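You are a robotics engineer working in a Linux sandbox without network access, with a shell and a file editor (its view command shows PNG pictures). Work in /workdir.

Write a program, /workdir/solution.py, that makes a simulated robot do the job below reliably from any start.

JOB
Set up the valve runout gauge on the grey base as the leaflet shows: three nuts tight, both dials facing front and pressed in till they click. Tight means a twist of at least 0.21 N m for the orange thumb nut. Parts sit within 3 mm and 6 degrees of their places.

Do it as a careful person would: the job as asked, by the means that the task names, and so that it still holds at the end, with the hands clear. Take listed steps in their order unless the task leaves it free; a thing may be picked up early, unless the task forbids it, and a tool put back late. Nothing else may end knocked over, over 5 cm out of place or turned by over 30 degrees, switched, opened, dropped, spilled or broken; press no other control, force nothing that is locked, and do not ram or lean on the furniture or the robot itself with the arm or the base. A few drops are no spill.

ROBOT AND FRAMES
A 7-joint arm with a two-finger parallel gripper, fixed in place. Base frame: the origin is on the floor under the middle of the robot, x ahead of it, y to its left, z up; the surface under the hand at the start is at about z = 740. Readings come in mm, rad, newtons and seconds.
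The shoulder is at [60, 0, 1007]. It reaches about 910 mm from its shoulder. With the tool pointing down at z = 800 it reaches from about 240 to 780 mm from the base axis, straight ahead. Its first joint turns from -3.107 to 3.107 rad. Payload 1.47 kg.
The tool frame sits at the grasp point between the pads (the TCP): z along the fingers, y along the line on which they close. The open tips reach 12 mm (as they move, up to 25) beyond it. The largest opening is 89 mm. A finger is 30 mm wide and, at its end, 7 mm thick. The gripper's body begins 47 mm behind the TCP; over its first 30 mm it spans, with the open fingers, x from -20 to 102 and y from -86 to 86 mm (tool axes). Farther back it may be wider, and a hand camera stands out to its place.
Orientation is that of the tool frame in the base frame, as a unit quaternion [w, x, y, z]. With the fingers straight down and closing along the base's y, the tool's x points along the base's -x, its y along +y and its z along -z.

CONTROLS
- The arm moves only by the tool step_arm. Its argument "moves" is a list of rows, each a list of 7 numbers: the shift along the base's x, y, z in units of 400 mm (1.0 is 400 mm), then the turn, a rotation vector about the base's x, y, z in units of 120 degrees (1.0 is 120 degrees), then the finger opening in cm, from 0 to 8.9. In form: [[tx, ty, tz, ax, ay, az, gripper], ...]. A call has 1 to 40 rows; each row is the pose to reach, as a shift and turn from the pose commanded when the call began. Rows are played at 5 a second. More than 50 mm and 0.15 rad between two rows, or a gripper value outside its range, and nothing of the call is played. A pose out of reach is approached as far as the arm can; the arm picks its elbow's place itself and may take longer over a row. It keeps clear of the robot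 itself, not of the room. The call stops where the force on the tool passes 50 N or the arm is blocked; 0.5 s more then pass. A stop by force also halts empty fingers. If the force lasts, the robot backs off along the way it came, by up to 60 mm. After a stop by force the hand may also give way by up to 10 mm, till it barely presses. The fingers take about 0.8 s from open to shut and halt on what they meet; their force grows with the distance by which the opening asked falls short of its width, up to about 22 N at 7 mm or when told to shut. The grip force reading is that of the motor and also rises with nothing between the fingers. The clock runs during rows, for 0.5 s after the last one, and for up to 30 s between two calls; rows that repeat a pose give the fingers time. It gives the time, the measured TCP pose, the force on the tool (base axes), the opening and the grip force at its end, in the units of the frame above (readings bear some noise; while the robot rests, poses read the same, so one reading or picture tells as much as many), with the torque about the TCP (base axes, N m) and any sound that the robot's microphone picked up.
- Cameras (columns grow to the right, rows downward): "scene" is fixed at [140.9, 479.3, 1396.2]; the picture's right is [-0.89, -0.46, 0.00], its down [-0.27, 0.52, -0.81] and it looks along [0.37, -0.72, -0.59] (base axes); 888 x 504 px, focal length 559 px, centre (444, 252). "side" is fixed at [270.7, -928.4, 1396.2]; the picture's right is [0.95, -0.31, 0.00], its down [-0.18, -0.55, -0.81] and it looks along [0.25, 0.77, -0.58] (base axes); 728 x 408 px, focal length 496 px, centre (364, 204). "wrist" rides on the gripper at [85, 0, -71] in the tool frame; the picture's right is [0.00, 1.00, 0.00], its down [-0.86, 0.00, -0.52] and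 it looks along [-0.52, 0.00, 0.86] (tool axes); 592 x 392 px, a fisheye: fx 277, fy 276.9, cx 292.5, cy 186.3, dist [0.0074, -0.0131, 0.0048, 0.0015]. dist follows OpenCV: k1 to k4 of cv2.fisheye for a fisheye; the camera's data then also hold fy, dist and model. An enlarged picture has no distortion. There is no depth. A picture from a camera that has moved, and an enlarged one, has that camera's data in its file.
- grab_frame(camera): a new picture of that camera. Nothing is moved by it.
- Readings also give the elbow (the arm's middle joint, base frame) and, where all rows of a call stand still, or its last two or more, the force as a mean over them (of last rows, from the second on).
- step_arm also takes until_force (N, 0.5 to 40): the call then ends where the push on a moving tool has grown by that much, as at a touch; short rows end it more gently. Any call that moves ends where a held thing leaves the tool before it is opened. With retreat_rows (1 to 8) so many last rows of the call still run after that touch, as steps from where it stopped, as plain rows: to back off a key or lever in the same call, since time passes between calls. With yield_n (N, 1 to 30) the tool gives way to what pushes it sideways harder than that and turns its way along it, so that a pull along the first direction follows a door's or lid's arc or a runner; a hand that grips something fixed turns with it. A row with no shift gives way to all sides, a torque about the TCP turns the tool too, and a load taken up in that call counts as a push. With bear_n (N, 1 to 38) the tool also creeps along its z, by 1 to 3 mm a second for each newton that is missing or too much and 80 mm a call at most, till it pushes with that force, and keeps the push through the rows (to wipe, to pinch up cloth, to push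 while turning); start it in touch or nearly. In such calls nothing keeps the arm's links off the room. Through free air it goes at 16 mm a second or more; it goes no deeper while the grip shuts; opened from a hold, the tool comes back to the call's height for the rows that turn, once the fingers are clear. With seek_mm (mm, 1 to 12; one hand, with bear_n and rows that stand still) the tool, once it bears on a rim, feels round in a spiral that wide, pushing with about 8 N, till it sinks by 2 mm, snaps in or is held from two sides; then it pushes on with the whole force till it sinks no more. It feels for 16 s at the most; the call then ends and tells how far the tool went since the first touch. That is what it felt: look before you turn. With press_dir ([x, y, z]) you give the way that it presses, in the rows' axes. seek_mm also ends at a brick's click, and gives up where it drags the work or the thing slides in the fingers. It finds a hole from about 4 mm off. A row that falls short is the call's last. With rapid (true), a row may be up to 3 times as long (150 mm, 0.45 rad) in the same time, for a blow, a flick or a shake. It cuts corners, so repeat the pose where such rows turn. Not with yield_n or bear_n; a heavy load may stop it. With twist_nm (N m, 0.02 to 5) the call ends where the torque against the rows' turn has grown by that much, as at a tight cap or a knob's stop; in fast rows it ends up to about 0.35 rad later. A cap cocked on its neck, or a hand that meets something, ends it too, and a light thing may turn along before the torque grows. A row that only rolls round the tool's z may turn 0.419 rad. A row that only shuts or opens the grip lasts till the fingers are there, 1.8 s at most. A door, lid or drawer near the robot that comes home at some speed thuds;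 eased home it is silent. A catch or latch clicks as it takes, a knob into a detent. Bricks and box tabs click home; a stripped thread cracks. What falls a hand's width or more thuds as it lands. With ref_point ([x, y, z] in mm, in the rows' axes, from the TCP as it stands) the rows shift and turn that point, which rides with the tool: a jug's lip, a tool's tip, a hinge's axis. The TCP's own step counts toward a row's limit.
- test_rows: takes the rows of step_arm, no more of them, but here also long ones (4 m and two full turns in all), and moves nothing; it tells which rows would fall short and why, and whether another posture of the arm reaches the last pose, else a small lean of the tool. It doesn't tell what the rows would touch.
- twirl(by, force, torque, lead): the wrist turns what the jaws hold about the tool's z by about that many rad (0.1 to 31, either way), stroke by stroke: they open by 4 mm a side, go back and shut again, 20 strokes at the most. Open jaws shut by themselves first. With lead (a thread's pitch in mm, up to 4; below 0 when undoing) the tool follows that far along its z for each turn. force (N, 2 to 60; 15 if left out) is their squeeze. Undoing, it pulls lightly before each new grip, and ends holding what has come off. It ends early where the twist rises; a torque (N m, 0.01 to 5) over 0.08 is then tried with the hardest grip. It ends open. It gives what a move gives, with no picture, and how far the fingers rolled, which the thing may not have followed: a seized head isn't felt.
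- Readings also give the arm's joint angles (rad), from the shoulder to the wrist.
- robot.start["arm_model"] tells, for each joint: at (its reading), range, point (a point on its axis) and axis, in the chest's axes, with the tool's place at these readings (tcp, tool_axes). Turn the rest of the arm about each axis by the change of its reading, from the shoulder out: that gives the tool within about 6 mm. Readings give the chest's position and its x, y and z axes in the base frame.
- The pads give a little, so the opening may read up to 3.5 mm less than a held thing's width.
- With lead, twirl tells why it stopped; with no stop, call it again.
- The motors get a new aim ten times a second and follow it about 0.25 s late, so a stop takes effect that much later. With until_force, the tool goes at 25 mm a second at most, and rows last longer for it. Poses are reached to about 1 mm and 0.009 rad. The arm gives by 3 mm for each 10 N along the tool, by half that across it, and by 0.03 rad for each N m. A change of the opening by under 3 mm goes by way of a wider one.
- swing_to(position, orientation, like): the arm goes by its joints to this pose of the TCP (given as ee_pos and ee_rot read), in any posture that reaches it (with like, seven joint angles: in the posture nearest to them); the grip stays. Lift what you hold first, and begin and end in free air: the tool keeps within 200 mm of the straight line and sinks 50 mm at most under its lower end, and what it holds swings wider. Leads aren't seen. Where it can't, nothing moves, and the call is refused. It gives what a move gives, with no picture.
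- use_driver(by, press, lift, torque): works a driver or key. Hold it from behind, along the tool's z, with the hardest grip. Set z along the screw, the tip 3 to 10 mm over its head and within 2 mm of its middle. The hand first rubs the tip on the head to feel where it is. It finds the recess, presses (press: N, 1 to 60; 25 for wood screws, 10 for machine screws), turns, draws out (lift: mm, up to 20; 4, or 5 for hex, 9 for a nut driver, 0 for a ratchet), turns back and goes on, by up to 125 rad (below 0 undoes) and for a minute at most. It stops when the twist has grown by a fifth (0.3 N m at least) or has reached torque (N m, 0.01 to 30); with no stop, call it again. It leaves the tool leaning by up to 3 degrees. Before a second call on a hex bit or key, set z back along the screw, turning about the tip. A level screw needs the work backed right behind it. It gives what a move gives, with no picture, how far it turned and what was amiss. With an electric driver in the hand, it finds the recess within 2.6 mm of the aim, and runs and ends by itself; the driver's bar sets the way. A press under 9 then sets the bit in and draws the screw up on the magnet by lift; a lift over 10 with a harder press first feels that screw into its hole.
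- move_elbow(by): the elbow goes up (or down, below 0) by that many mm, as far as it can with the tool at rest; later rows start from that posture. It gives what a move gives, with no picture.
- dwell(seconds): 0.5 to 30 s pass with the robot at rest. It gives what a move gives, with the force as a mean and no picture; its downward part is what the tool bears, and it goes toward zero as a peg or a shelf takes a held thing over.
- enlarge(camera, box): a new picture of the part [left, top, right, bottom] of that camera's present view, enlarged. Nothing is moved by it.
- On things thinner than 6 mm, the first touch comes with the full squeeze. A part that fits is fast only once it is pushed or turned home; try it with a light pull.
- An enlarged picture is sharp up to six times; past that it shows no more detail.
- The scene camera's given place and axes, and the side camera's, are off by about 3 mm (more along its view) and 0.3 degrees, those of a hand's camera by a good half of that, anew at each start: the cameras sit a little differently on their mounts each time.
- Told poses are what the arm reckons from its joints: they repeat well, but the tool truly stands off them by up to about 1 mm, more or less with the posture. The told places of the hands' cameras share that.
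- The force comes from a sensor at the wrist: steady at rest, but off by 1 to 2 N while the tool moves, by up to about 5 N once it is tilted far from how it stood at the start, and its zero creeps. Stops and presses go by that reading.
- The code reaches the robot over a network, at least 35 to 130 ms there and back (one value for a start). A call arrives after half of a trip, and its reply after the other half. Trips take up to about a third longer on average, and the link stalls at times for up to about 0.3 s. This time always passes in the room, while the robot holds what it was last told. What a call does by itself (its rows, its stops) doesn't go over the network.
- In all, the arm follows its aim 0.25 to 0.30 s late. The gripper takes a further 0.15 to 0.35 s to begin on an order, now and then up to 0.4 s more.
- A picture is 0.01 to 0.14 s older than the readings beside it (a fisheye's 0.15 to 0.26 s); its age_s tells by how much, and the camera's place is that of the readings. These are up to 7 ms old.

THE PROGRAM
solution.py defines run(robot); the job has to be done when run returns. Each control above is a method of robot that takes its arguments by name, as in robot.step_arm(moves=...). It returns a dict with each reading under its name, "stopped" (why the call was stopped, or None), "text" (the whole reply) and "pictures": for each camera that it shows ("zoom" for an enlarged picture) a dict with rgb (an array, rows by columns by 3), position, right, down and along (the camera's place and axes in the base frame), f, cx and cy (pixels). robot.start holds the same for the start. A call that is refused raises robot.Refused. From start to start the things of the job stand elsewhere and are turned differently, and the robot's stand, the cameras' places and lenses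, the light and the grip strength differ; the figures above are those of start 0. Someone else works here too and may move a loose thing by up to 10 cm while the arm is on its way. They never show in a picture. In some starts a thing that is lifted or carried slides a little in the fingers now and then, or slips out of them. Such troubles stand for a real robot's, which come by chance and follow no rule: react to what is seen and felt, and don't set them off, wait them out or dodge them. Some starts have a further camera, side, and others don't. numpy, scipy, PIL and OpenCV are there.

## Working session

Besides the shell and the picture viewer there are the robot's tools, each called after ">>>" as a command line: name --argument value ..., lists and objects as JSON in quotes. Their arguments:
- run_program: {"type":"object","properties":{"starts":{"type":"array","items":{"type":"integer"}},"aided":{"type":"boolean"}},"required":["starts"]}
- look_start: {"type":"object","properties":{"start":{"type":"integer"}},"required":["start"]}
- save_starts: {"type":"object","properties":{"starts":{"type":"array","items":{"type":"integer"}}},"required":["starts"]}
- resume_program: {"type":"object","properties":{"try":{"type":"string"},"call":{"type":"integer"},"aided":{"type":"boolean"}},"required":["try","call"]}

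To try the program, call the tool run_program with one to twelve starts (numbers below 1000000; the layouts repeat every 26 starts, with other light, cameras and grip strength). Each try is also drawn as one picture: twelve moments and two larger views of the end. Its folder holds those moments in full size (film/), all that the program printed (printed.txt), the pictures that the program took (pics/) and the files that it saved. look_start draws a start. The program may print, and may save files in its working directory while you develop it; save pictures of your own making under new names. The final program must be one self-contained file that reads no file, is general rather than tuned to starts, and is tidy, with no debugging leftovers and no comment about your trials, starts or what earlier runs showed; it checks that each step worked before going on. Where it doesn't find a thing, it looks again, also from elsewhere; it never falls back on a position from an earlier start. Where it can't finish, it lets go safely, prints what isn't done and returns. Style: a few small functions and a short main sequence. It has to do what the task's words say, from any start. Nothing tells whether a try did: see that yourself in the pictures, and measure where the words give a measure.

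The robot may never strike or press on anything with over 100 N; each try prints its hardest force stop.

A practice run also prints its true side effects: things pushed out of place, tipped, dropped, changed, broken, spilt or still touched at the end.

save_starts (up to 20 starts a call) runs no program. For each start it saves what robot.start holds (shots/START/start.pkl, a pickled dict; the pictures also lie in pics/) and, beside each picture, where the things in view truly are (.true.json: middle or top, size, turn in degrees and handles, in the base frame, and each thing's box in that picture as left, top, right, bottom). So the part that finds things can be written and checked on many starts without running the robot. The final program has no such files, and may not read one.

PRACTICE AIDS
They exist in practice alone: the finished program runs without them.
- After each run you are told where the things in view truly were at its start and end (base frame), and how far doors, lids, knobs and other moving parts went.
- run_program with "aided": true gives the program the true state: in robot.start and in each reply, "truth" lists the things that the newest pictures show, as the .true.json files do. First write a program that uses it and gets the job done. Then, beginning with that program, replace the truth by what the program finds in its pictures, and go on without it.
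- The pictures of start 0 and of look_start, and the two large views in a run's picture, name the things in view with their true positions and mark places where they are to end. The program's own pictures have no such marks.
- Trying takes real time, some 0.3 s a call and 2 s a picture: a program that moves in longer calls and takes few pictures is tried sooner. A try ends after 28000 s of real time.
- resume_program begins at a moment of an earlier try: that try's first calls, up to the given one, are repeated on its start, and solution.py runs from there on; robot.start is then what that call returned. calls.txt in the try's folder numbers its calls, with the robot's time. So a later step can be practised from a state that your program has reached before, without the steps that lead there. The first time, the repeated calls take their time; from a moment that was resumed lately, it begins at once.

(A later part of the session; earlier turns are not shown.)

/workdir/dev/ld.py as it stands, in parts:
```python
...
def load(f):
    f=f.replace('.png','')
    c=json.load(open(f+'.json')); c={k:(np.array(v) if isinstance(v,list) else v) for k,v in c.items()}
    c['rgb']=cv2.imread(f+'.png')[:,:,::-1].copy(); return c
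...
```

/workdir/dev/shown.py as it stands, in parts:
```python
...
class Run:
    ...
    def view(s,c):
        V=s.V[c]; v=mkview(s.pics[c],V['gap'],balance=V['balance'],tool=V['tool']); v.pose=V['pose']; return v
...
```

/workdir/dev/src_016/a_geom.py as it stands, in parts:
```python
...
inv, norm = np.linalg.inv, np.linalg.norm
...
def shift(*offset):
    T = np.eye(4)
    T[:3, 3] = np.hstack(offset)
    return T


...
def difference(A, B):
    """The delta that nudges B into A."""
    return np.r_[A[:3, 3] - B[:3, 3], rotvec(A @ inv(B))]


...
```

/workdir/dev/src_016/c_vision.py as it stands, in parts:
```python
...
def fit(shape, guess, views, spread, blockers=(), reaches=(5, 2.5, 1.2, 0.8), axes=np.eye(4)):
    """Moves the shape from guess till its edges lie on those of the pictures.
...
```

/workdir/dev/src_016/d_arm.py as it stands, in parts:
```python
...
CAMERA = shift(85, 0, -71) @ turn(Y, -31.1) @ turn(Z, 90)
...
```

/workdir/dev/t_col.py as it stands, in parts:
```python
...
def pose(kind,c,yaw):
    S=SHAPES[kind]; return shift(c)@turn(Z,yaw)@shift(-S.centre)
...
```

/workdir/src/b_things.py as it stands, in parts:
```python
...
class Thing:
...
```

>>> run_program --starts '[0,2,3,7,9,10,11,12]' --aided true

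```text
start 0: the program ran to its end; ended at 1969 s after 634 calls; force stops 0; side effects: none; picture: runs/018_start0/film.png
truly, at the start (base frame, mm): blue vee block middle [526.0, -251.0, 755.0], turned 14.0 degrees; blue vee block middle [597.0, 39.0, 755.0], turned -56.0 degrees; red end stop middle [450.0, 134.0, 759.0], turned 141.0 degrees; master valve middle [735.0, -9.0, 765.0], turned -97.0 degrees; yellow roller arm middle [503.0, -162.0, 751.0], turned -33.0 degrees; tall black spacer middle [828.0, -417.0, 773.0], turned 65.0 degrees; green dial arm middle [403.0, -201.0, 747.0], turned -47.0 degrees; short brass spacer middle [578.0, -369.0, 766.0], turned 35.0 degrees; green dial arm middle [660.0, 3.0, 747.0], turned -173.0 degrees; dial indicator middle [573.0, -311.0, 749.0], turned -142.0 degrees; dial indicator middle [419.0, -304.0, 749.0], turned -66.0 degrees; orange thumb nut middle [737.0, -376.0, 748.0], turned -145.0 degrees; orange thumb nut middle [619.0, -441.0, 748.0], turned 99.0 degrees; orange thumb nut middle [631.0, -538.0, 748.0], turned 80.0 degrees
truly, at the end (base frame, mm): blue vee block middle [678.0, -175.0, 771.0], turned 90.0 degrees; blue vee block middle [678.0, -256.0, 771.0], turned -90.0 degrees; red end stop middle [678.0, -290.0, 775.0], turned -90.0 degrees; master valve middle [678.0, -214.0, 782.0], turned -90.0 degrees; yellow roller arm middle [648.0, -198.0, 797.0], turned -90.0 degrees; tall black spacer middle [726.0, -149.0, 789.0], turned 94.0 degrees; green dial arm middle [711.0, -149.0, 829.0], turned -90.0 degrees; short brass spacer middle [726.0, -229.0, 782.0], turned -174.0 degrees; green dial arm middle [712.0, -230.0, 815.0], turned -90.0 degrees; dial indicator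 middle [573.0, -311.0, 749.0], turned -142.0 degrees; dial indicator middle [419.0, -304.0, 749.0], turned -66.0 degrees; orange thumb nut middle [467.0, 0.0, 754.0], turned 0.0 degrees; orange thumb nut middle [632.0, -199.0, 812.0], turned 117.0 degrees; orange thumb nut middle [726.0, -230.0, 830.0], turned 95.0 degrees; green stem seal middle [473.0, 185.0, 746.0], turned 90.0 degrees; spring retainer middle [528.0, 182.0, 745.0], turned 90.0 degrees
Not fitted: nut, dial, dial (the grip failed).

start 2: the program ran to its end; ended at 776 s after 256 calls; force stops 0; side effects: none; picture: runs/018_start2/film.png
truly, at the start (base frame, mm): blue vee block middle [420.0, -168.0, 755.0], turned 57.0 degrees; blue vee block middle [529.0, -48.0, 755.0], turned -33.0 degrees; red end stop middle [552.0, 205.0, 759.0], turned -89.0 degrees; master valve middle [631.0, 151.0, 765.0], turned -101.0 degrees; yellow roller arm middle [666.0, 266.0, 751.0], turned 93.0 degrees; tall black spacer middle [804.0, -289.0, 773.0], turned 40.0 degrees; green dial arm middle [560.0, 65.0, 747.0], turned -17.0 degrees; short brass spacer middle [543.0, -110.0, 766.0], turned -141.0 degrees; green dial arm middle [706.0, 166.0, 747.0], turned 19.0 degrees; dial indicator middle [506.0, 73.0, 749.0], turned 108.0 degrees; dial indicator middle [618.0, -407.0, 749.0], turned 148.0 degrees; orange thumb nut middle [715.0, -187.0, 748.0], turned -10.0 degrees; orange thumb nut middle [577.0, -264.0, 748.0], turned 163.0 degrees; orange thumb nut middle [662.0, -310.0, 748.0], turned -174.0 degrees; dial holder middle [498.0, -275.0, 763.0], turned -90.0 degrees
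truly, at the end (base frame, mm): blue vee block middle [678.0, -26.0, 771.0], turned 90.0 degrees; blue vee block middle [678.0, -106.0, 771.0], turned -90.0 degrees; red end stop middle [678.0, -141.0, 775.0], turned -90.0 degrees; master valve middle [678.0, -65.0, 782.0], turned -90.0 degrees; yellow roller arm middle [648.0, -49.0, 797.0], turned -90.0 degrees; tall black spacer middle [726.0, 1.0, 789.0], turned -177.0 degrees; green dial arm middle [560.0, 65.0, 747.0], turned -17.0 degrees; short brass spacer middle [771.0, -108.0, 750.0], turned -1.0 degrees; green dial arm middle [706.0, 166.0, 747.0], turned 19.0 degrees; dial indicator middle [506.0, 73.0, 749.0], turned 108.0 degrees; dial indicator middle [618.0, -407.0, 749.0], turned 148.0 degrees; orange thumb nut middle [715.0, -187.0, 748.0], turned -10.0 degrees; orange thumb nut middle [632.0, -49.0, 812.0], turned 147.0 degrees; orange thumb nut middle [662.0, -310.0, 748.0], turned -174.0 degrees; green stem seal middle [473.0, 335.0, 746.0], turned 90.0 degrees; spring retainer middle [528.0, 332.0, 745.0], turned 90.0 degrees
ution.py", line 1620, in advance
    if _S['lost'] > 1: log('MISHAP', m); raise RuntimeError('given up')
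                                         ^^^^^^^^^^^^^^^^^^^^^^^^^^^^^^
RuntimeError: given up

start 3: the program ran to its end; ended at 700 s after 214 calls; force stops 0; side effects: none; picture: runs/018_start3/film.png
truly, at the start (base frame, mm): blue vee block middle [480.0, 4.0, 755.0], turned 73.0 degrees; blue vee block middle [562.0, -23.0, 755.0], turned -40.0 degrees; red end stop middle [492.0, 80.0, 759.0], turned -124.0 degrees; master valve middle [699.0, 245.0, 751.0], turned 118.0 degrees; yellow roller arm middle [342.0, 106.0, 751.0], turned 174.0 degrees; tall black spacer middle [547.0, -318.0, 773.0], turned -74.0 degrees; green dial arm middle [520.0, -260.0, 747.0], turned -80.0 degrees; short brass spacer middle [561.0, -373.0, 766.0], turned -124.0 degrees; green dial arm middle [416.0, -86.0, 747.0], turned 71.0 degrees; dial indicator middle [430.0, -250.0, 749.0], turned 50.0 degrees; dial indicator middle [563.0, -117.0, 749.0], turned 38.0 degrees; orange thumb nut middle [738.0, -251.0, 748.0], turned 119.0 degrees; orange thumb nut middle [628.0, -370.0, 748.0], turned -86.0 degrees; orange thumb nut middle [729.0, -387.0, 748.0], turned 96.0 degrees; green stem seal middle [473.0, 285.0, 746.0], turned 90.0 degrees; spring retainer middle [528.0, 282.0, 745.0], turned 90.0 degrees
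truly, at the end (base frame, mm): blue vee block middle [678.0, -76.0, 771.0], turned 90.0 degrees; blue vee block middle [678.0, -156.0, 771.0], turned 89.0 degrees; red end stop middle [678.0, -191.0, 775.0], turned 90.0 degrees; master valve middle [678.0, -114.0, 782.0], turned -90.0 degrees; yellow roller arm middle [648.0, -99.0, 797.0], turned -90.0 degrees; tall black spacer middle [709.0, -117.0, 766.0], turned -12.0 degrees; green dial arm middle [520.0, -260.0, 747.0], turned -80.0 degrees; short brass spacer middle [561.0, -373.0, 766.0], turned -124.0 degrees; green dial arm middle [416.0, -86.0, 747.0], turned 71.0 degrees; dial indicator middle [430.0, -250.0, 749.0], turned 50.0 degrees; dial indicator middle [563.0, -117.0, 749.0], turned 38.0 degrees; orange thumb nut middle [738.0, -251.0, 748.0], turned 119.0 degrees; orange thumb nut middle [632.0, -99.0, 812.0], turned 12.0 degrees; orange thumb nut middle [729.0, -387.0, 748.0], turned 96.0 degrees; green stem seal middle [473.0, 285.0, 746.0], turned 90.0 degrees; spring retainer middle [528.0, 282.0, 745.0], turned 90.0 degrees
ution.py", line 1620, in advance
    if _S['lost'] > 1: log('MISHAP', m); raise RuntimeError('given up')
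                                         ^^^^^^^^^^^^^^^^^^^^^^^^^^^^^^
RuntimeError: given up

start 7: the program ran to its end; ended at 1660 s after 596 calls; force stops 0; side effects: none; picture: runs/018_start7/film.png
truly, at the start (base frame, mm): blue vee block middle [689.0, 201.0, 755.0], turned -7.0 degrees; blue vee block middle [569.0, -169.0, 755.0], turned 31.0 degrees; red end stop middle [363.0, -132.0, 759.0], turned 5.0 degrees; master valve middle [721.0, 92.0, 765.0], turned -76.0 degrees; yellow roller arm middle [545.0, -60.0, 751.0], turned -33.0 degrees; tall black spacer middle [732.0, -310.0, 773.0], turned -6.0 degrees; green dial arm middle [629.0, 68.0, 747.0], turned -20.0 degrees; short brass spacer middle [608.0, -398.0, 766.0], turned -74.0 degrees; green dial arm middle [537.0, 140.0, 747.0], turned 157.0 degrees; dial indicator middle [432.0, -376.0, 749.0], turned -11.0 degrees; dial indicator middle [561.0, -222.0, 756.0], turned 18.0 degrees; orange thumb nut middle [649.0, -246.0, 748.0], turned 99.0 degrees; orange thumb nut middle [681.0, -330.0, 748.0], turned 123.0 degrees; orange thumb nut middle [656.0, -411.0, 748.0], turned 173.0 degrees; green stem seal middle [473.0, 285.0, 746.0], turned 90.0 degrees; spring retainer middle [528.0, 282.0, 745.0], turned 90.0 degrees
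truly, at the end (base frame, mm): blue vee block middle [678.0, -156.0, 771.0], turned 90.0 degrees; blue vee block middle [678.0, -76.0, 771.0], turned 90.0 degrees; red end stop middle [678.0, -191.0, 775.0], turned -90.0 degrees; master valve middle [664.0, -72.0, 791.0], turned -109.0 degrees; yellow roller arm middle [545.0, -60.0, 751.0], turned -33.0 degrees; tall black spacer middle [732.0, -310.0, 773.0], turned -6.0 degrees; green dial arm middle [629.0, 68.0, 747.0], turned -20.0 degrees; short brass spacer middle [608.0, -398.0, 766.0], turned -74.0 degrees; green dial arm middle [537.0, 140.0, 747.0], turned 157.0 degrees; dial indicator middle [432.0, -376.0, 749.0], turned -11.0 degrees; dial indicator middle [557.0, -356.0, 795.0], turned -88.0 degrees; orange thumb nut middle [649.0, -246.0, 748.0], turned 99.0 degrees; orange thumb nut middle [681.0, -330.0, 748.0], turned 123.0 degrees; orange thumb nut middle [656.0, -411.0, 748.0], turned 173.0 degrees; dial holder middle [554.0, -321.0, 763.0], turned -86.0 degrees; red plug gauge middle [548.0, -484.0, 784.0], turned 90.0 degrees
Not fitted: valve, roller, nut, black, brass, arm, arm, nut, nut, dial, dial (it isn't where it was seen).

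start 9: the program ran to its end; ended at 2630 s after 786 calls; force stops 0; side effects: none; picture: runs/018_start9/film.png
truly, at the start (base frame, mm): blue vee block middle [471.0, 294.0, 755.0], turned 79.0 degrees; blue vee block middle [554.0, -153.0, 755.0], turned 21.0 degrees; red end stop middle [397.0, 7.0, 759.0], turned 143.0 degrees; master valve middle [661.0, 127.0, 765.0], turned -74.0 degrees; yellow roller arm middle [564.0, 228.0, 751.0], turned 179.0 degrees; tall black spacer middle [630.0, -327.0, 773.0], turned -76.0 degrees; green dial arm middle [326.0, 123.0, 747.0], turned 157.0 degrees; short brass spacer middle [513.0, -12.0, 766.0], turned -106.0 degrees; green dial arm middle [550.0, 67.0, 747.0], turned 141.0 degrees; dial indicator middle [450.0, -87.0, 749.0], turned -94.0 degrees; dial indicator middle [424.0, -225.0, 749.0], turned 15.0 degrees; orange thumb nut middle [617.0, -223.0, 748.0], turned 109.0 degrees; orange thumb nut middle [672.0, -242.0, 748.0], turned 90.0 degrees; orange thumb nut middle [700.0, -290.0, 748.0], turned -90.0 degrees; green stem seal middle [473.0, 335.0, 746.0], turned 90.0 degrees; valve rest middle [660.0, 129.0, 753.0], turned -74.0 degrees
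truly, at the end (base frame, mm): blue vee block middle [678.0, -106.0, 771.0], turned -90.0 degrees; blue vee block middle [678.0, -26.0, 771.0], turned -90.0 degrees; red end stop middle [678.0, -141.0, 775.0], turned 90.0 degrees; master valve middle [678.0, -64.0, 782.0], turned -90.0 degrees; yellow roller arm middle [648.0, -48.0, 797.0], turned -90.0 degrees; tall black spacer middle [726.0, 2.0, 789.0], turned 72.0 degrees; green dial arm middle [711.0, 1.0, 829.0], turned -90.0 degrees; short brass spacer middle [727.0, -79.0, 782.0], turned 41.0 degrees; green dial arm middle [712.0, -80.0, 815.0], turned -91.0 degrees; dial indicator middle [679.0, -79.0, 831.0], turned -91.0 degrees; dial indicator middle [678.0, 1.0, 845.0], turned -89.0 degrees; orange thumb nut middle [726.0, -80.0, 830.0], turned 64.0 degrees; orange thumb nut middle [632.0, -49.0, 812.0], turned 87.0 degrees; orange thumb nut middle [726.0, 1.0, 844.0], turned -50.0 degrees; valve rest middle [660.0, 129.0, 753.0], turned -74.0 degrees; leaflet middle [884.0, -82.0, 873.0], turned -92.0 degrees

start 10: the program ran to its end; ended at 1037 s after 332 calls; force stops 0; side effects: none; picture: runs/018_start10/film.png
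truly, at the start (base frame, mm): blue vee block middle [497.0, 242.0, 755.0], turned 122.0 degrees; blue vee block middle [783.0, 414.0, 755.0], turned -43.0 degrees; red end stop middle [378.0, 373.0, 759.0], turned 152.0 degrees; master valve middle [694.0, 307.0, 765.0], turned -61.0 degrees; yellow roller arm middle [606.0, 403.0, 751.0], turned 8.0 degrees; tall black spacer middle [737.0, -74.0, 773.0], turned -131.0 degrees; green dial arm middle [389.0, 150.0, 747.0], turned 128.0 degrees; short brass spacer middle [641.0, -160.0, 766.0], turned 50.0 degrees; green dial arm middle [388.0, 5.0, 747.0], turned -19.0 degrees; dial indicator middle [513.0, 145.0, 749.0], turned -9.0 degrees; dial indicator middle [764.0, -142.0, 749.0], turned -102.0 degrees; orange thumb nut middle [643.0, -67.0, 748.0], turned 67.0 degrees; orange thumb nut middle [563.0, -1.0, 748.0], turned 77.0 degrees; orange thumb nut middle [771.0, -213.0, 748.0], turned -8.0 degrees; dial holder middle [498.0, -125.0, 763.0], turned -90.0 degrees
truly, at the end (base frame, mm): blue vee block middle [678.0, 124.0, 771.0], turned -90.0 degrees; blue vee block middle [678.0, 44.0, 771.0], turned -90.0 degrees; red end stop middle [678.0, 9.0, 775.0], turned -90.0 degrees; master valve middle [678.0, 86.0, 782.0], turned -90.0 degrees; yellow roller arm middle [647.0, 101.0, 797.0], turned -90.0 degrees; tall black spacer middle [813.0, -147.0, 750.0], turned -147.0 degrees; green dial arm middle [389.0, 150.0, 747.0], turned 128.0 degrees; short brass spacer middle [641.0, -160.0, 766.0], turned 50.0 degrees; green dial arm middle [388.0, 5.0, 747.0], turned -19.0 degrees; dial indicator middle [511.0, 146.0, 749.0], turned -8.0 degrees; dial indicator middle [380.0, 321.0, 749.0], turned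 1.0 degrees; orange thumb nut middle [643.0, -67.0, 748.0], turned 67.0 degrees; orange thumb nut middle [632.0, 101.0, 812.0], turned 106.0 degrees; orange thumb nut middle [771.0, -213.0, 748.0], turned -8.0 degrees; green stem seal middle [473.0, 485.0, 746.0], turned 90.0 degrees; spring retainer middle [528.0, 482.0, 745.0], turned 90.0 degrees
ution.py", line 1620, in advance
    if _S['lost'] > 1: log('MISHAP', m); raise RuntimeError('given up')
                                         ^^^^^^^^^^^^^^^^^^^^^^^^^^^^^^
RuntimeError: given up

start 11: the program ran to its end; ended at 2520 s after 790 calls; force stops 0; side effects: none; picture: runs/018_start11/film.png
truly, at the start (base frame, mm): blue vee block middle [627.0, 255.0, 755.0], turned 18.0 degrees; blue vee block middle [432.0, 91.0, 755.0], turned -40.0 degrees; red end stop middle [474.0, 395.0, 759.0], turned -73.0 degrees; master valve middle [687.0, 273.0, 765.0], turned -94.0 degrees; yellow roller arm middle [739.0, 285.0, 751.0], turned -175.0 degrees; tall black spacer middle [521.0, 171.0, 773.0], turned -159.0 degrees; green dial arm middle [495.0, 300.0, 747.0], turned 73.0 degrees; short brass spacer middle [561.0, -53.0, 766.0], turned 177.0 degrees; green dial arm middle [595.0, 436.0, 747.0], turned 92.0 degrees; dial indicator middle [848.0, -197.0, 749.0], turned -172.0 degrees; dial indicator middle [578.0, 185.0, 755.0], turned 69.0 degrees; orange thumb nut middle [708.0, -62.0, 748.0], turned -143.0 degrees; orange thumb nut middle [720.0, -147.0, 748.0], turned 70.0 degrees; orange thumb nut middle [790.0, -249.0, 748.0], turned -60.0 degrees; green stem seal middle [473.0, 485.0, 746.0], turned 90.0 degrees
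truly, at the end (base frame, mm): blue vee block middle [678.0, 44.0, 771.0], turned -89.0 degrees; blue vee block middle [678.0, 125.0, 771.0], turned -90.0 degrees; red end stop middle [678.0, 9.0, 775.0], turned 90.0 degrees; master valve middle [678.0, 86.0, 782.0], turned -90.0 degrees; yellow roller arm middle [648.0, 101.0, 797.0], turned -90.0 degrees; tall black spacer middle [726.0, 151.0, 789.0], turned 81.0 degrees; green dial arm middle [758.0, 144.0, 767.0], turned -162.0 degrees; short brass spacer middle [726.0, 70.0, 782.0], turned -4.0 degrees; green dial arm middle [711.0, 70.0, 814.0], turned -90.0 degrees; dial indicator middle [848.0, -197.0, 749.0], turned -172.0 degrees; dial indicator middle [578.0, 185.0, 755.0], turned 69.0 degrees; orange thumb nut middle [632.0, 101.0, 812.0], turned -123.0 degrees; orange thumb nut middle [667.0, 47.0, 794.0], turned 89.0 degrees; orange thumb nut middle [790.0, -249.0, 748.0], turned -60.0 degrees; green stem seal middle [473.0, 485.0, 746.0], turned 90.0 degrees; spring retainer middle [528.0, 482.0, 745.0], turned 90.0 degrees
ution.py", line 1620, in advance
    if _S['lost'] > 1: log('MISHAP', m); raise RuntimeError('given up')
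                                         ^^^^^^^^^^^^^^^^^^^^^^^^^^^^^^
RuntimeError: given up

start 12: the program ran to its end; ended at 1180 s after 381 calls; force stops 0; side effects: none; picture: runs/018_start12/film.png
truly, at the start (base frame, mm): blue vee block middle [492.0, -71.0, 755.0], turned 26.0 degrees; blue vee block middle [840.0, 254.0, 755.0], turned -31.0 degrees; red end stop middle [465.0, 257.0, 759.0], turned -134.0 degrees; master valve middle [655.0, 224.0, 765.0], turned -114.0 degrees; yellow roller arm middle [527.0, 160.0, 751.0], turned 59.0 degrees; tall black spacer middle [619.0, -343.0, 773.0], turned 159.0 degrees; green dial arm middle [477.0, 32.0, 747.0], turned 160.0 degrees; short brass spacer middle [408.0, 4.0, 766.0], turned 130.0 degrees; green dial arm middle [549.0, 42.0, 747.0], turned 155.0 degrees; dial indicator middle [568.0, -99.0, 749.0], turned 145.0 degrees; dial indicator middle [592.0, -57.0, 761.0], turned -82.0 degrees; orange thumb nut middle [748.0, -162.0, 748.0], turned -130.0 degrees; orange thumb nut middle [644.0, -157.0, 748.0], turned 75.0 degrees; orange thumb nut middle [598.0, -274.0, 748.0], turned 32.0 degrees
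truly, at the end (base frame, mm): 
ution.py", line 1620, in advance
    if _S['lost'] > 1: log('MISHAP', m); raise RuntimeError('given up')
                                         ^^^^^^^^^^^^^^^^^^^^^^^^^^^^^^
RuntimeError: given up
```

```bash
cd /workdir; python3 dev/brief.py 018 | sed -E 's/[0-9]+ low [-0-9.]+(; )?//g; s/[0-9]+ pushed \[[^]]*\] \[[^]]*\](; )?//g; s/Traceback.*/TB/; s/ q \[[^]]*\]//; s/MISHAP DROPPED ON PURPOSE/DROP/; s/[0-9]+ heard: thud(; )?//g' | cut -c1-330
```

```text
## 018_start0

9 #0 stop t25: 29 found vee 0.79 <[596.   38.7 740.1]; 29 found stop 0.78 <[452.7 132.3 742. ]; 31 confirm stop 0.00 [0.0 -0.5 -0.0|0 -0 -1]; 31 MISHAP it isn't where it was seen
31 #1 stop t100: 51 found stop 0.76 <[382.4 188.9 740. ]; 59 DROP
59 #2 stop t197: 90 cand stop 0.50 <[495.6 283.8 777. ] [-156.8  -18.1    8.7]>; 90 cand nut 0.43 <[638.4 307.4 754. ] [-2. 90.  2.]>
119 #3 vee t316: 
135 #4 vee t348: 143 DROP |5 vee
175 #6 vee t437: 188 inspect 0.99 [0.4 0.1 -1.7|0 0 0]
188 #7 vee t459: 
202 #8 valve t485:  |9 roller |10 nut |11 black
277 #12 brass t835: 292 inspect 1.00 [0.1 0.1 -2.0|-0 0 0] |13 arm
307 #14 arm t897:  |15 nut
338 #16 nut t953: 346 DROP |17 nut |18 nut
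403 #19 nut t1282: 407 gap 31.20/28; 409 MISHAP the grip failed
409 #20 nut t1298: 431 gap 31.20/28; 433 MISHAP the grip failed
433 #21 nut t1366: 456 gap 31.20/28; 458 MISHAP the grip failed
458 #22 nut t1455: 481 gap 31.20/28; 483 MISHAP the grip failed
483 #23 nut t1510: 505 gap 31.20/28; 507 MISHAP the grip failed
507 #24 nut t1594: 531 gap 30.80/28; 533 MISHAP the grip failed
533 #25 nut t1680: 554 gap 30.80/28; 556 MISHAP the grip failed
556 #26 nut t1765: 580 gap 31.20/28; 582 MISHAP the grip failed
582 #27 nut t1852: 605 gap 30.80/28; 607 MISHAP the grip failed
607 #28 nut t1913: 631 gap 31.20/28; 633 MISHAP the grip failed
634 end real 2793 t1969
## 018_start10

9 #0 stop t24: 37 DROP
37 #1 stop t113: 60 held 0.40 [1.9 -0.1 -0.0|-0 -1 0]; 60 MISHAP it doesn't sit in the fingers as it should |2 stop
96 #3 vee t296: 104 DROP
104 #4 vee t314: 122 cand vee 0.61 <[641.4 716.1 740. ] [-0.  -0.  14.9]> |5 vee
170 #6 vee t485: 
183 #7 vee t514: 
199 #8 valve t545: 
219 #9 roller t583: 227 DROP
227 #10 roller t602: 245 cand roller 0.63 <[909. 443. 750.] [90.1 -1.  -1. ]> |11 nut
301 #12 black t970: 305 gap 40.40/42
315 #13 black t1000: 315 MISHAP the fingers can't get at it
315 #14 black t1000: 332 MISHAP the fingers can't get at it; 332 TB
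332 end real 1599 t1037
## 018_start11

9 #0 stop t24: 29 cand dial 0.69 <[563.8 189.3 752.3] [-131.5   20.1  104.6]>; 46 found dial 0.77 <[564.1 190.3 753.3]; 54 DROP
54 #1 stop t180: 71 cand stop 0.29 <[492.7 655.9 738.6] [ -1.2  -6.3 173. ]>; 71 found dial 0.76 <[563.7 189.6 752.3]
103 #2 vee t317: 
119 #3 vee t348: 128 DROP
128 #4 vee t368: 146 cand vee 0.55 <[642.8 719.1 741.4] [4.2 0.9 8.1]>; 167 gap 53.20/44; 169 MISHAP the grip failed
169 #5 vee t496: 186 cand dial 0.70 <[563.5 189.2 753.3] [ -21.5 -101.3  -17.1]>; 204 found dial 0.78 <[563.1 188.9 751.7]; 208 gap 53.20/44; 210 MISHAP the grip failed
210 #6 vee t649: 228 cand dial 0.71 <[563.5 188.6 751.8] [-127.5   31.1  106.4]>; 248 found dial 0.78 <[563.4 188.6 751.7]; 252 gap 53.20/44; 254 MISHAP the grip failed
254 #7 vee t807: 276 gap 53.20/44; 278 MISHAP the grip failed
278 #8 vee t893: 300 gap 0.00/44; 302 MISHAP the grip failed
302 #9 vee t982: 320 cand vee 0.65 <[560.  646.3 761.3] [-43.9  62.9  61.1]>
351 #10 vee t1118: 
364 #11 vee t1144: 379 sought [-0.81 0.86 -0.50 | -0.62 -0.38 -0.36] [-4.2 -9.6  8.4]
383 #12 valve t1194: 403 inspect 0.98 [0.5 0.3 1.5|-2 -0 1]
403 #13 roller t1231: 412 held 0.95 [-0.7 0.6 2.2|0 -2 0]; 
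418 #14 roller t1260: 426 DROP
426 #15 roller t1280: 445 cand roller 0.68 <[911.5 443.  750. ] [90.1 -0.9 -0.9]>
478 #16 nut t1444: 486 DROP
486 #17 nut t1462: 504 cand nut 0.53 <[659.  607.7 754. ] [ 126.7    1.2 -126.7]>; 521 cand nut 0.51 <[645.8 586.2 764.9] [-59.8  -0.2  -0.2]>
546 #18 black t1770: 554 DROP
554 #19 black t1791: 572 cand nut 0.52 <[655.3 606.3 754.1] [-113.8  -14.   125.4]>; 589 cand nut 0.54 <[646.1 603.5 766.9] [ 10.9 151.5 -86.4]>; 597 DROP
597 #20 brass t1921: 615 cand nut 0.51 <[657.2 663.1 754. ] [ 124.7    5.5 -124.7]>; 615 cand brass 0.62 <[ 554.9 -434.2  738.8] [-3.  -1.3 -0.4]>; 633 cand brass 0.52 <[ 561.7 -317.5  750. ] [-69.6  69.1  69.6]>; 633 MISHAP it isn't on the bench
633 #21 brass t2028: 650 cand brass 0.64 <[ 555.1 -436.2  739.4] [-3.6 -1.1  0. ]>; 682 inspect 0.97 [-0.2 -0.2 -3.9|-0 0 0]
682 #22 brass t2189: 682 MISHAP the fingers can't get at it
682 #23 brass t2189: 
714 #24 arm t2288: 724 DROP
724 #25 arm t2316: 742 cand arm 0.53 <[769.3 156.  751. ] [-74.9 -59.6  59.6]>; 742 cand dial 0.68 <[563.8 190.  752.3] [-131.4   20.3  104.5]>; 759 found arm 0.76 <[762.2 126.2 766.4]; 759 found dial 0.77 <[562.8 189.6 750.3]; 768 held 0.97 [0.5 1.2 3.4|0 1 -0]
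773 #26 arm t2483: 773 MISHAP the fingers can't get at it
773 #27 arm t2483: 790 MISHAP the fingers can't get at it; 790 TB
790 end real 4979 t2520
## 018_start12
 |0 stop
43 #1 vee t124: 45 confirm vee 0.81 [1.0 -0.4 0.1|-0 0 -1]; 49 held 0.98 [-5.1 0.2 1.4|-0 -7 0] |2 vee
72 #3 valve t182: 82 DROP
82 #4 valve t204: 106 confirm valve 0.77 [-2.8 -0.3 0.1|0 -0 -4]; 106 MISHAP it isn't where it was seen
106 #5 valve t287: 128 confirm valve 0.79 [-1.6 0.2 0.8|0 0 -2];  |6 roller
158 #7 nut t429: 166 DROP |8 nut
212 #9 black t723: 220 DROP |10 black |11 black
267 #12 brass t863: 276 DROP
276 #13 brass t888: 302 DROP
302 #14 arm t977: 320 cand arm 0.22 <[724.6 -28.  807.9] [ 0.  -0.   2.3]>
350 #15 arm t1116: 354 gap 39.30/42
364 #16 arm t1142: 364 MISHAP the fingers can't get at it
364 #17 arm t1142: 381 MISHAP the fingers can't get at it; 381 TB
381 end real 1852 t1180
## 018_start2

11 #0 stop t30: 30 found rest 0.77 <[630.7 150.3 740.3] |1 vee |2 vee
73 #3 valve t180: 
93 #4 roller t218:  stopped in row 8: the held thing left the tool; 101 gap 0. stopped in row 8: the held thing left the tool; 101 MISHAP it slipped out of the fingers |5 roller |6 nut
158 #7 black t518: 166 DROP
166 #8 black t538: 199 inspect 0.96 [0.2 0.3 -2.2|0 -0 -0]
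199 #9 black t635: 
214 #10 brass t670: 222 DROP
222 #11 brass t690: 239 MISHAP the fingers can't get at it
239 #12 brass t728: 256 MISHAP the fingers can't get at it; 256 TB
256 end real 1095 t776
## 018_start3
 |0 stop
43 #1 vee t123:  |2 vee
73 #3 valve t186:  |4 roller
107 #5 nut t259: 111 gap 0.00/28; 113 MISHAP the grip failed |6 nut
155 #7 black t550: 163 DROP
163 #8 black t570: 180 cand black 0.45 <[ 558.7 -597.9  740. ] [-13.6  -5.4  -0.5]>; 197 MISHAP the fingers can't get at it
197 #9 black t649: 214 MISHAP the fingers can't get at it; 214 TB
214 end real 1076 t700
## 018_start7

11 #0 stop t29: 39 DROP
39 #1 stop t117: 56 found dial 0.79 <[ 580.1 -213.4  761. ]
69 #2 stop t211: 
85 #3 vee t241: 94 DROP
94 #4 vee t262: 112 cand vee 0.58 <[561.6 448.1 762. ] [-47.7  80.5  47.7]>
144 #5 vee t403: 154 DROP
154 #6 vee t427: 172 cand vee 0.68 <[571.8 467.5 769.9] [-154.7  -91.    -0.8]>; 197 MISHAP it is stuck
197 #7 vee t523: 214 cand vee 0.69 <[578.  475.5 743.5] [11.3  3.1 46. ]>; 235 gap 53.20/44; 237 MISHAP the grip failed
237 #8 vee t644: 261 gap 53.20/44; 263 MISHAP the grip failed
263 #9 vee t701: 286 gap 53.20/44; 288 MISHAP the grip failed
288 #10 vee t789: 312 held 0.72 [3.8 0.1 -0.1|-0 -16 0]; 315 MISHAP it has slid too far in the fingers |11 vee
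351 #12 valve t971: 363 DROP
363 #13 valve t1000: 380 cand valve 0.61 <[674.1  -5.7 757.1] [ 13.2   8.6 -87.4]>; 397 found valve 0.69 <[ 721.6 -213.6  765. ]; 401 confirm valve 0.70 [5.0 1.4 0.9|0 1 3]; 401 MISHAP it isn't where it was seen
401 #14 valve t1124: 418 cand valve 0.73 <[ 719.2 -210.8  765.2] [ -0.1   0.1 -90.1]>; 434 cand valve 0.55 <[ 721.6 -211.8  764.9] [  0.1  -0.1 -90.9]>; 434 MISHAP it isn't on the bench
434 #15 valve t1205: 451 cand valve 0.64 <[668.8 -56.6 767.3] [ -2.   14.4 -26.6]>; 467 found valve 0.61 <[ 665.2 -213.7  760. ]; 471 confirm valve 0.75 [1.2 -2.0 -0.3|0 0 6]; 471 MISHAP it isn't where it was seen
471 #16 valve t1368: 490 cand valve 0.73 <[ 580.8 -288.5  756.9] [-0.4 -1.5  4. ]>; 506 found valve 0.75 <[ 577.4 -293.5  765. ]; 
521 #17 valve t1513: 531 owner 0.93 [0.4 -1.4 -0.2|0 0 -0]
536 #18 valve t1543: 545 owner 0.93 [0.9 -1.3 -0.2|0 0 0]
550 #19 valve t1571: 560 owner 0.94 [1.5 -1.9 -0.3|0 0 1]
565 #20 valve t1600: 575 owner 0.92 [1.8 -1.9 -0.2|0 0 1]
580 #21 valve t1629: 590 owner 0.92 [1.8 -2.1 -0.3|0 0 1]
596 end real 2674 t1660
## 018_start9

11 #0 stop t30: 29 found rest 0.79 <[660.8 122.9 740.3]; 29 cand vee 0.67 <[ 555.8 -149.3  740.1] [  0.   -0.  110.9]>; 29 cand stop 0.75 <[401.5   5.9 740. ] [-0. -0. 55.]>; 29 found nut 0.78 <[ 674.8 -239.7  740. ]; 29 cand brass 0.63 <[ 559.3 -583.7  738.7] [-3.  -1.2 -0.5]>; 47 found brass 0.78 <[517.2 -11.2 740.5]; 49 confi
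64 #1 vee t190: 67 confirm vee 1.00 [-2.3 -0.1 0.1|-1 -0 -2]; 74 owner 0.96 [4.1 -0.7 0.4|0 0 -0]; 78 sought [-1.03 2.04 -1.92 | -0.15 -0.15 -0.05] [ 0.2  0.5 -0.3]; 
82 #2 vee t228: 88 held 0.56 [-0.3 -0.0 1.2|0 2 -0]; 90 DROP
90 #3 vee t245: 107 cand vee 0.57 <[561.2 495.7 761.4] [-37.4  68.6  52.2]>; 107 found nut 0.79 <[ 618.4 -219.7  740. ]; 107 found nut 0.76 <[ 674.3 -239.6  740. ]; 107 cand brass 0.67 <[517.1 -12.7 740.5] [ 1.5 -0.5 -1.2]>; 124 found brass 0.74 <[516.8 -13.9 743.3]; 133 owner 0.95 [3.7 -0.7 -1.6|0 -0 0]; 137 sought [-2.00 0.84 
141 #4 valve t398: 152 owner 0.95 [-0.5 -2.9 -0.2|0 -0 -0]; 
162 #5 roller t440: 164 confirm roller 0.99 [3.5 3.5 0.1|-0 -0 0]
164 #6 roller t445: 170 held 0.51 [-0.5 -0.6 1.0|-0 -2 -0]; 172 DROP
172 #7 roller t461: 190 cand arm 0.73 <[542.   52.9 739.9] [  -0.     0.  -128.3]>; 190 cand roller 0.70 <[908.9 292.9 750. ] [90.  -0.8 -0.8]>; 190 cand brass 0.66 <[516.6 -15.2 743.3] [-1.4 -4.9  0.5]>; 190 cand dial 0.74 <[466.4 -88.6 752.2] [  7.5 102.8  -6. ]>; 206 found brass 0.69 <[517.2 -13.3 740. ]; 216 MISHAP it is stu
216 #8 valve t608: 233 cand brass 0.67 <[517.  -11.1 740. ] [ 0.  -0.   0.9]>; 233 found dial 0.79 <[467.7 -90.4 753.3]; 233 found black 0.75 <[ 630.7 -323.2  740. ]; 249 found brass 0.73 <[515.1 -14.3 745.5]; 253 confirm valve 0.84 [0.5 1.3 0.3|1 -0 -1]; 259 MISHAP it is stuck
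259 #9 valve t745: 277 found nut 0.77 <[ 674.5 -239.6  740. ]; 277 cand brass 0.65 <[516.7 -15.5 745.5] [ 0.2 -2.3 -0.1]>; 277 found dial 0.76 <[469.8 -89.3 749. ]; 294 found brass 0.74 <[517.2 -14.8 744.9]; 304 MISHAP it is stuck
304 #10 valve t885: 324 cand brass 0.71 <[ 503.9 -387.6  750. ] [ 127.3    0.1 -127.2]>; 344 confirm valve 0.86 [-1.3 -2.5 -0.8|0 -0 -1]; 350 MISHAP it is stuck
350 #11 valve t1032: 370 found nut 0.79 <[ 674.3 -239.5  740. ]; 370 cand brass 0.70 <[516.2 -15.6 746.1] [ 0.8 -0.5 -0.8]>; 370 found dial 0.77 <[469.8 -91.3 749. ]; 387 found brass 0.70 <[513.7 -12.  747.6]; 
401 #12 valve t1184: 406 confirm valve 0.71 [2.0 -0.1 -0.5|1 0 -1]; 406 MISHAP it isn't where it was seen
406 #13 valve t1193: 423 cand brass 0.66 <[516.8 -13.4 740. ] [ 0.  -0.  -0.3]>; 423 cand dial 0.67 <[466.7 -86.1 761.1] [56.2 55.3 76. ]>; 440 found brass 0.70 <[516.8 -12.9 740. ]; 449 owner 0.97 [-0.8 -3.0 -0.2|0 -0 -0]; 
458 #14 roller t1355: 460 confirm roller 0.98 [-0.2 4.5 0.0|0 -0 0] |15 roller
474 #16 nut t1384: 476 confirm nut 1.00 [1.7 -4.0 -0.1|0 -0 0]
476 #17 nut t1390: 478 confirm nut 1.00 [1.6 -3.8 -0.1|0 -0 0]
478 #18 nut t1393: 482 gap 0.00/28; 484 MISHAP the grip failed
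484 #19 nut t1404: 502 found arm 0.79 <[543.6  53.2 742.5]; 502 cand brass 0.67 <[515.1 -14.8 740. ] [-0.  -0.  -0.4]>; 520 found brass 0.71 <[516.6 -14.5 742.6]; 522 confirm nut 1.00 [1.4 -3.7 -0.1|0 -0 0]
522 #20 nut t1523: 525 confirm nut 1.00 [1.8 -4.2 -0.1|0 -0 0]
525 #21 nut t1527: 534 DROP
534 #22 nut t1544: 551 found arm 0.76 <[542.3  53.2 739.9]; 551 found nut 0.78 <[ 674.2 -239.5  740. ]; 551 cand nut 0.51 <[638.8 458.  754. ] [-1.1 90.   1.1]>; 551 cand brass 0.65 <[514.8 -14.3 742.6] [-0.  -2.3  1.6]>; 551 found dial 0.79 <[469.4 -89.5 752.2]; 567 found brass 0.67 <[517.1 -12.9 740. ]; 573 held 0.59 [0.8 -0.0
582 #23 nut t1679: 585 confirm nut 1.00 [1.7 -3.9 -0.1|0 -0 0]
585 #24 nut t1686: 591 held 0.58 [-1.3 -0.3 -0.1|-0 0 -0]; 594 owner 0.97 [3.9 -3.3 0.2|0 0 -0]; 610 inspect 1.00 [0.1 1.7 1.3|-1 0 0]
610 #25 black t1902: 612 confirm black 0.98 [3.6 -3.9 -0.2|-0 -0 0]
612 #26 black t1908: 618 held 0.43 [-0.3 0.0 0.1|-0 -0 -0]; 621 held 0.48 [1.7 0.0 0.1|-0 -0 0]; 
627 #27 brass t1941: 634 held 0.59 [-0.7 -0.8 0.2|-0 0 0]; 
644 #28 arm t1979: 646 confirm arm 1.00 [2.7 2.2 0.2|0 -0 -0]; 650 held 0.45 [0.3 -0.3 0.1|-0 0 0]
658 #29 arm t2010: 660 confirm arm 1.00 [3.0 2.5 0.1|0 -0 -0]; 664 held 0.38 [0.2 0.1 -0.1|0 -1 -0]; 664 MISHAP it doesn't sit in the fingers as it should |30 arm
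699 #31 nut t2135: 701 confirm nut 0.99 [3.0 2.6 -0.0|0 -0 0]; 708 owner 0.76 [0.8 -2.4 0.6|-0 -0 1]; 724 inspect 1.00 [2.2 -0.6 0.3|0 0 -0] |32 nut
749 #33 dial t2550: 751 confirm dial 0.81 [-2.6 4.1 -2.7|-0 8 2]
751 #34 dial t2556: 
766 #35 dial t2585: 768 confirm dial 0.92 [-4.7 -4.5 0.7|-1 -0 1]
768 #36 dial t2592: 772 confirm dial 0.91 [-1.2 2.7 0.2|1 0 -0]; 
786 end real 5208 t2630
```

```bash
cd /workdir && grep -E "^[0-9]+ base" runs/018*/log.txt runs/017_start9/log.txt runs/015*/log.txt | cut -c1-200; awk '$1<=13' runs/018_start9/log.txt | cut -c1-200; cd dev; cat t_cal.py | head -30; ls ../runs/018_start9/pics | head -12; cat ../runs/018_start9/pics/$(ls ../runs/018_start9/pics | grep zoom.json | head -2 | tail -1)
```

```text
runs/018_start0/log.txt:9 base <[ 676.9 -175.8  756. ] [ 0.  -0.  -0.1]> mount <[ 0.4  0.7 -2.9] [-0.  -0.1 -0.1]>
runs/018_start10/log.txt:9 base <[677.4 124.  756. ] [-0.   0.   0.2]> mount <[ 0.3 -0.8 -1.3] [ 0.2  0.  -0. ]>
runs/018_start11/log.txt:9 base <[677.6 123.1 756. ] [0. 0. 0.]> mount <[-1.6 -0.5 -4.2] [ 0.1 -0.   0. ]>
runs/018_start12/log.txt:9 base <[677.   24.1 756. ] [ 0.  0. -0.]> mount <[-0.5  1.1 -1.9] [ 0.2 -0.1 -0.1]>
runs/018_start2/log.txt:11 base <[678.  -24.8 756. ] [ 0. -0.  0.]> mount <[-1.1 -1.5 -2.2] [ 0.1 -0.  -0. ]>
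runs/018_start3/log.txt:11 base <[677.7 -76.  756. ] [ 0. -0.  0.]> mount <[-2.3 -0.6  1. ] [0.1 0.  0. ]>
runs/018_start7/log.txt:11 base <[678.7 -75.9 756. ] [ 0.  -0.  -0.1]> mount <[ 0.  -0.3 -3.1] [ 0.1  0.  -0. ]>
runs/018_start9/log.txt:11 base <[677.4 -23.6 756. ] [ 0.  -0.  -0.1]> mount <[-0.5 -0.3 -0.8] [0.1 0.1 0. ]>
runs/017_start9/log.txt:11 base <[678.2 -25.1 756. ] [-0.  -0.  -0.1]> mount <[ 0.4 -1.  -0.6] [0.1 0.1 0. ]>
runs/015_start0/log.txt:9 base <[ 676.9 -175.8  756. ] [ 0. -0. -0.]> mount <[ 0.4  0.6 -3. ] [-0.1 -0.1 -0.1]>
runs/015_start12/log.txt:9 base <[676.9  24.  756. ] [ 0.  0. -0.]> mount <[-0.5  1.1 -1.9] [ 0.2 -0.1 -0.1]>
runs/015_start4/log.txt:9 base <[678.4 -76.1 756. ] [ 0.  -0.   0.1]> mount <[ 0.2 -0.2 -2.2] [-0.1  0.   0. ]>
runs/015_start7/log.txt:11 base <[678.8 -76.  756. ] [ 0. -0. -0.]> mount <[ 0.  -0.1 -3.2] [ 0.1  0.  -0. ]>
1    . step_arm 2  t 1.10 [379.7, 95.7, 1145.6] F [-0.2, 0.2, -0.1] T [-0.03, -0.03, -0.01] gap 88.90 q [ 1.2 -0.6 -0.6  1.9 -0.3  1.7 -2.5] 
2    . step_arm 28  t 7.30 [565.1, -0.2, 1145.3] F [0.2, -0.1, 0.2] T [0.02, 0.04, 0.02] gap 88.90 q [ 0.5 -0.3 -0.4  2.1 -0.2  0.9  0.2] 
3 look
4    . step_arm 23  t 16.10 [676.6, -30.9, 943.8] F [0.1, -0.1, 0.0] T [0.01, 0.02, 0.01] gap 88.90 q [ 0.2  0.6 -0.5  1.3  0.4  1.4 -2.1] 
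5 look
6    . step_arm 18  t 20.40 [703.4, -53.4, 944.2] F [0.1, 0.3, 0.0] T [-0.05, 0.01, -0.01] gap 88.90 q [ 0.5  0.6 -0.9  1.5  0.6  1.1 -0.4] 
7 look
8    . step_arm 5  t 22.90 [578.1, -42.6, 999.6] F [-0.1, -0.1, 0.0] T [0.01, -0.02, 0.0] gap 88.90 q [ 1.   0.  -1.1  2.   0.1  1.  -0.1] 
9    . swing_to 0 {'position': [578.1, -42.6, 999.6], 'orientation': [-0.001, 0.996, 0.001, 0.088], 'like': [-0.08280679234442853, 0.3, 0, 1.6, 0, 1.2, -0.09262318015748415]} t 25.90 [577.7, -42.2, 99
10    . step_arm 20  t 30.50 [677.2, -75.4, 944.0] F [0.2, -0.1, -0.4] T [0.01, 0.02, -0.01] gap 88.90 q [ 0.3  0.6 -0.5  1.3  0.1  1.3  1.6] 
11 look
11 base <[677.4 -23.6 756. ] [ 0.  -0.  -0.1]> mount <[-0.5 -0.3 -0.8] [0.1 0.1 0. ]>
11 === state 0 stop real 37 MB 166
12    . step_arm 2  t 32.00 [677.2, -76.0, 1005.7] F [0.3, 0.0, -0.2] T [0.0, 0.04, -0.02] gap 88.90 q [ 0.3  0.6 -0.5  1.2  0.1  1.4  1.6] 
13    . step_arm 14  t 35.50 [483.2, -335.2, 1004.8] F [0.1, -0.1, -0.5] T [-0.01, 0.03, -0.03] gap 88.90 q [ 0.2  0.3 -0.8  1.7 -0.4  1.2  1.7] 
from data import *
for k in range(13):
    vs,base,M=calibrated(k)
    errs=[]
    for kind,c,yaw,tilt in truth(k):
        if kind in('nut','vee','arm','stop'):
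            T=shift(c)@turn(Z,yaw)@shift(-SHAPES[kind].centre)
            s,F=judge(kind,T,best_views(vs[:7],c),[],FLAT); errs.append(np.r_[(apply(F,SHAPES[kind].centre)-c)[:2],s])
    errs=np.array(errs)
    res=[difference(fit(base.shape,base.pose,[v],(5,5,5,1,1,1))[0],base.pose)[:3] for v in vs[7:]]
    print(k,M[:3,3].round(1),np.degrees(rotvec(M)).round(2),show(base.pose),'err',errs.mean(0).round(2),errs[:,:2].std(0).round(1),'res',abs(np.array(res)).max(0).round(1))
000_scene.json
000_scene.png
000_side.json
000_side.png
000_wrist.json
000_wrist.png
004_zoom.json
004_zoom.png
007_zoom.json
007_zoom.png
009_zoom.json
009_zoom.png
{"position": [664.9, 39.8, 1027.8], "right": [0.9844, 0.1759, 0.0006], "down": [0.1638, -0.9176, 0.3621], "along": [0.0642, -0.3563, -0.9321], "f": 435.4, "cx": 297.1, "cy": 296.5, "age_s": 0.189}
```

```bash
cd /workdir/dev && cat > t_cal2.py <<'E'
from shown import *
for name in sys.argv[1:]:
    r=Run(name); S=pickle.load(open(r.f+'/states.pkl','rb'))[0]; base=Thing('base',S['things'][0][1])
    print(name,'mount',S['mount'][:3,3].round(1))
    for c in sorted(r.V)[:4]:
        v=r.view(c); j=json.load(open(r.pics[c][:-3]+'json')); v.pose=v.told@S['mount']
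        T,s=fit(base.shape,base.pose,[v],(5,5,5,1,1,1)); d=difference(T@shift(base.shape.centre),base.pose@shift(base.shape.centre))
        print('  ',c,'f',j['f'],j['cx'],j['cy'],j['age_s'],'share %.2f'%s,d[:3].round(1),np.degrees(d[3:]).round(2),'cam',(inv(v.tool)@v.told)[:3,3].round(1),Rotation.from_matrix((inv(CAMERA)@inv(v.tool)@v.told)[:3,:3]).as_rotvec(degrees=True).round(1))
E
python3 t_cal2.py 018_start9 017_start9 018_start0 018_start3; S=750 python3 shown.py 018_start9 618 018_start0 31; grep -E " held | owner " ../runs/018_start9/log.txt | head -12 | cut -c1-100
```

```text
018_start9 mount [-0.5 -0.3 -0.8]
   3 f 354.5 297.0 296.6 0.203 share 0.99 [ 0.1  0.3 -0.2] [-0.08 -0.01 -0.  ] cam [ 85.9   0.  -70.5] [-0.1  0.  -0.1]
   5 f 435.4 297.1 296.5 0.189 share 0.98 [ 0.1 -3.8  0.1] [-0.09 -0.18 -0.06] cam [ 85.    0.8 -70.5] [ 0.   0.1 -0. ]
   7 f 435.4 297.1 296.5 0.186 share 0.99 [0.8 0.2 0.5] [-0.01 -0.   -0.1 ] cam [ 85.8  -0.4 -70.4] [-0.   0.1 -0. ]
   11 f 435.4 297.1 296.5 0.189 share 0.98 [ 4.4 -1.  -0. ] [ 0.16 -0.08 -0.08] cam [ 84.8  -1.1 -70.6] [-0.  0. -0.]
017_start9 mount [ 0.4 -1.  -0.6]
   3 f 354.5 297.0 296.6 0.19 share 0.99 [ 0.   0.4 -0.5] [-0.   -0.11  0.02] cam [ 85.9   0.1 -70.6] [-0.1  0.  -0. ]
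   5 f 435.4 297.1 296.5 0.208 share 0.98 [ 0.3 -1.6 -0.3] [-0.08 -0.22  0.  ] cam [ 85.1   1.  -70.5] [-0.1 -0.   0. ]
   7 f 435.4 297.1 296.5 0.205 share 0.99 [0.5 0.5 0. ] [-0.05  0.03 -0.05] cam [ 85.8  -0.4 -70.6] [-0.  0. -0.]
   11 f 435.4 297.1 296.5 0.201 share 0.98 [ 2.4 -0.1 -0.1] [ 0.15 -0.09 -0.02] cam [ 84.9  -1.  -70.7] [-0.   0.  -0.1]
018_start0 mount [ 0.4  0.7 -2.9]
   3 f 354.5 297.0 296.6 0.212 share 0.98 [-0.2  0.1  0.8] [ 0.08 -0.18 -0.  ] cam [ 84.1  -0.3 -71.2] [ 0.1  0.  -0.1]
   5 f 435.4 297.1 296.5 0.211 share 0.98 [ 0.3 -0.1 -0.2] [ 0.   -0.07  0.01] cam [ 85.4  -1.  -70.8] [-0.  0.  0.]
   7 f 435.4 297.1 296.5 0.237 share 0.99 [-0.   0.  -0.3] [ 0.02  0.02 -0.03] cam [ 84.   -0.3 -70.8] [-0.1 -0.  -0. ]
   9 f 435.4 297.1 296.5 0.227 share 0.97 [ 0.  -0.2 -0.3] [0.05 0.04 0.03] cam [ 85.6   1.3 -70.7] [-0.1 -0.   0. ]
018_start3 mount [-2.3 -0.6  1. ]
   3 f 354.5 297.0 296.6 0.234 share 0.98 [-0.1  0.2  0. ] [-0.13  0.01  0.02] cam [ 84.8   0.4 -70.9] [-0.1  0.  -0.1]
   5 f 435.4 297.1 296.5 0.229 share 0.97 [-0.  -0.   0.2] [ 0.04 -0.06  0.  ] cam [ 84.6  -0.4 -70.8] [-0.  0. -0.]
   7 f 435.4 297.1 296.5 0.218 share 0.99 [ 0.  -0.   0.3] [ 0.19  0.07 -0.03] cam [ 84.6   0.8 -70.9] [-0.1 -0.1 -0. ]
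   11 f 435.4 297.1 296.5 0.233 share 0.97 [-0.1  0.   0.1] [ 0.26 -0.06  0.  ] cam [ 85.8   0.2 -70.7] [-0.1  0.1 -0. ]
53 held 0.54 [-0.91 0.04 0.18 | 0.01 -0.61 -0.00]
56 held 0.60 [-1.63 -0.39 1.04 | -0.08 0.61 -0.01]
56 owner 0.96 [4.10 -0.67 0.19 | 0.01 0.00 -0.03]
60    . step_arm 3 {'bear_n': 8, 'seek_mm': 3, 'press_dir': [0, 0, -1]} t 184.80 [678.6, -142.3, 785
71 held 0.88 [-1.22 -0.93 0.34 | -0.32 1.07 0.08]
74 held 0.78 [-0.87 -0.86 0.28 | -0.25 -0.03 0.04]
74 owner 0.96 [4.09 -0.72 0.37 | 0.01 0.00 -0.08]
78    . step_arm 3 {'bear_n': 8, 'seek_mm': 3, 'press_dir': [0, 0, -1]} t 223.30 [678.1, -109.8, 785
88 held 0.56 [-0.31 -0.03 1.18 | 0.00 1.67 -0.01]
130 held 0.85 [-0.51 -0.63 0.61 | 0.02 0.09 -0.32]
133 held 0.74 [-0.36 -0.28 0.82 | 0.06 0.60 -0.18]
133 owner 0.95 [3.73 -0.67 -1.60 | 0.02 -0.01 0.06]
```

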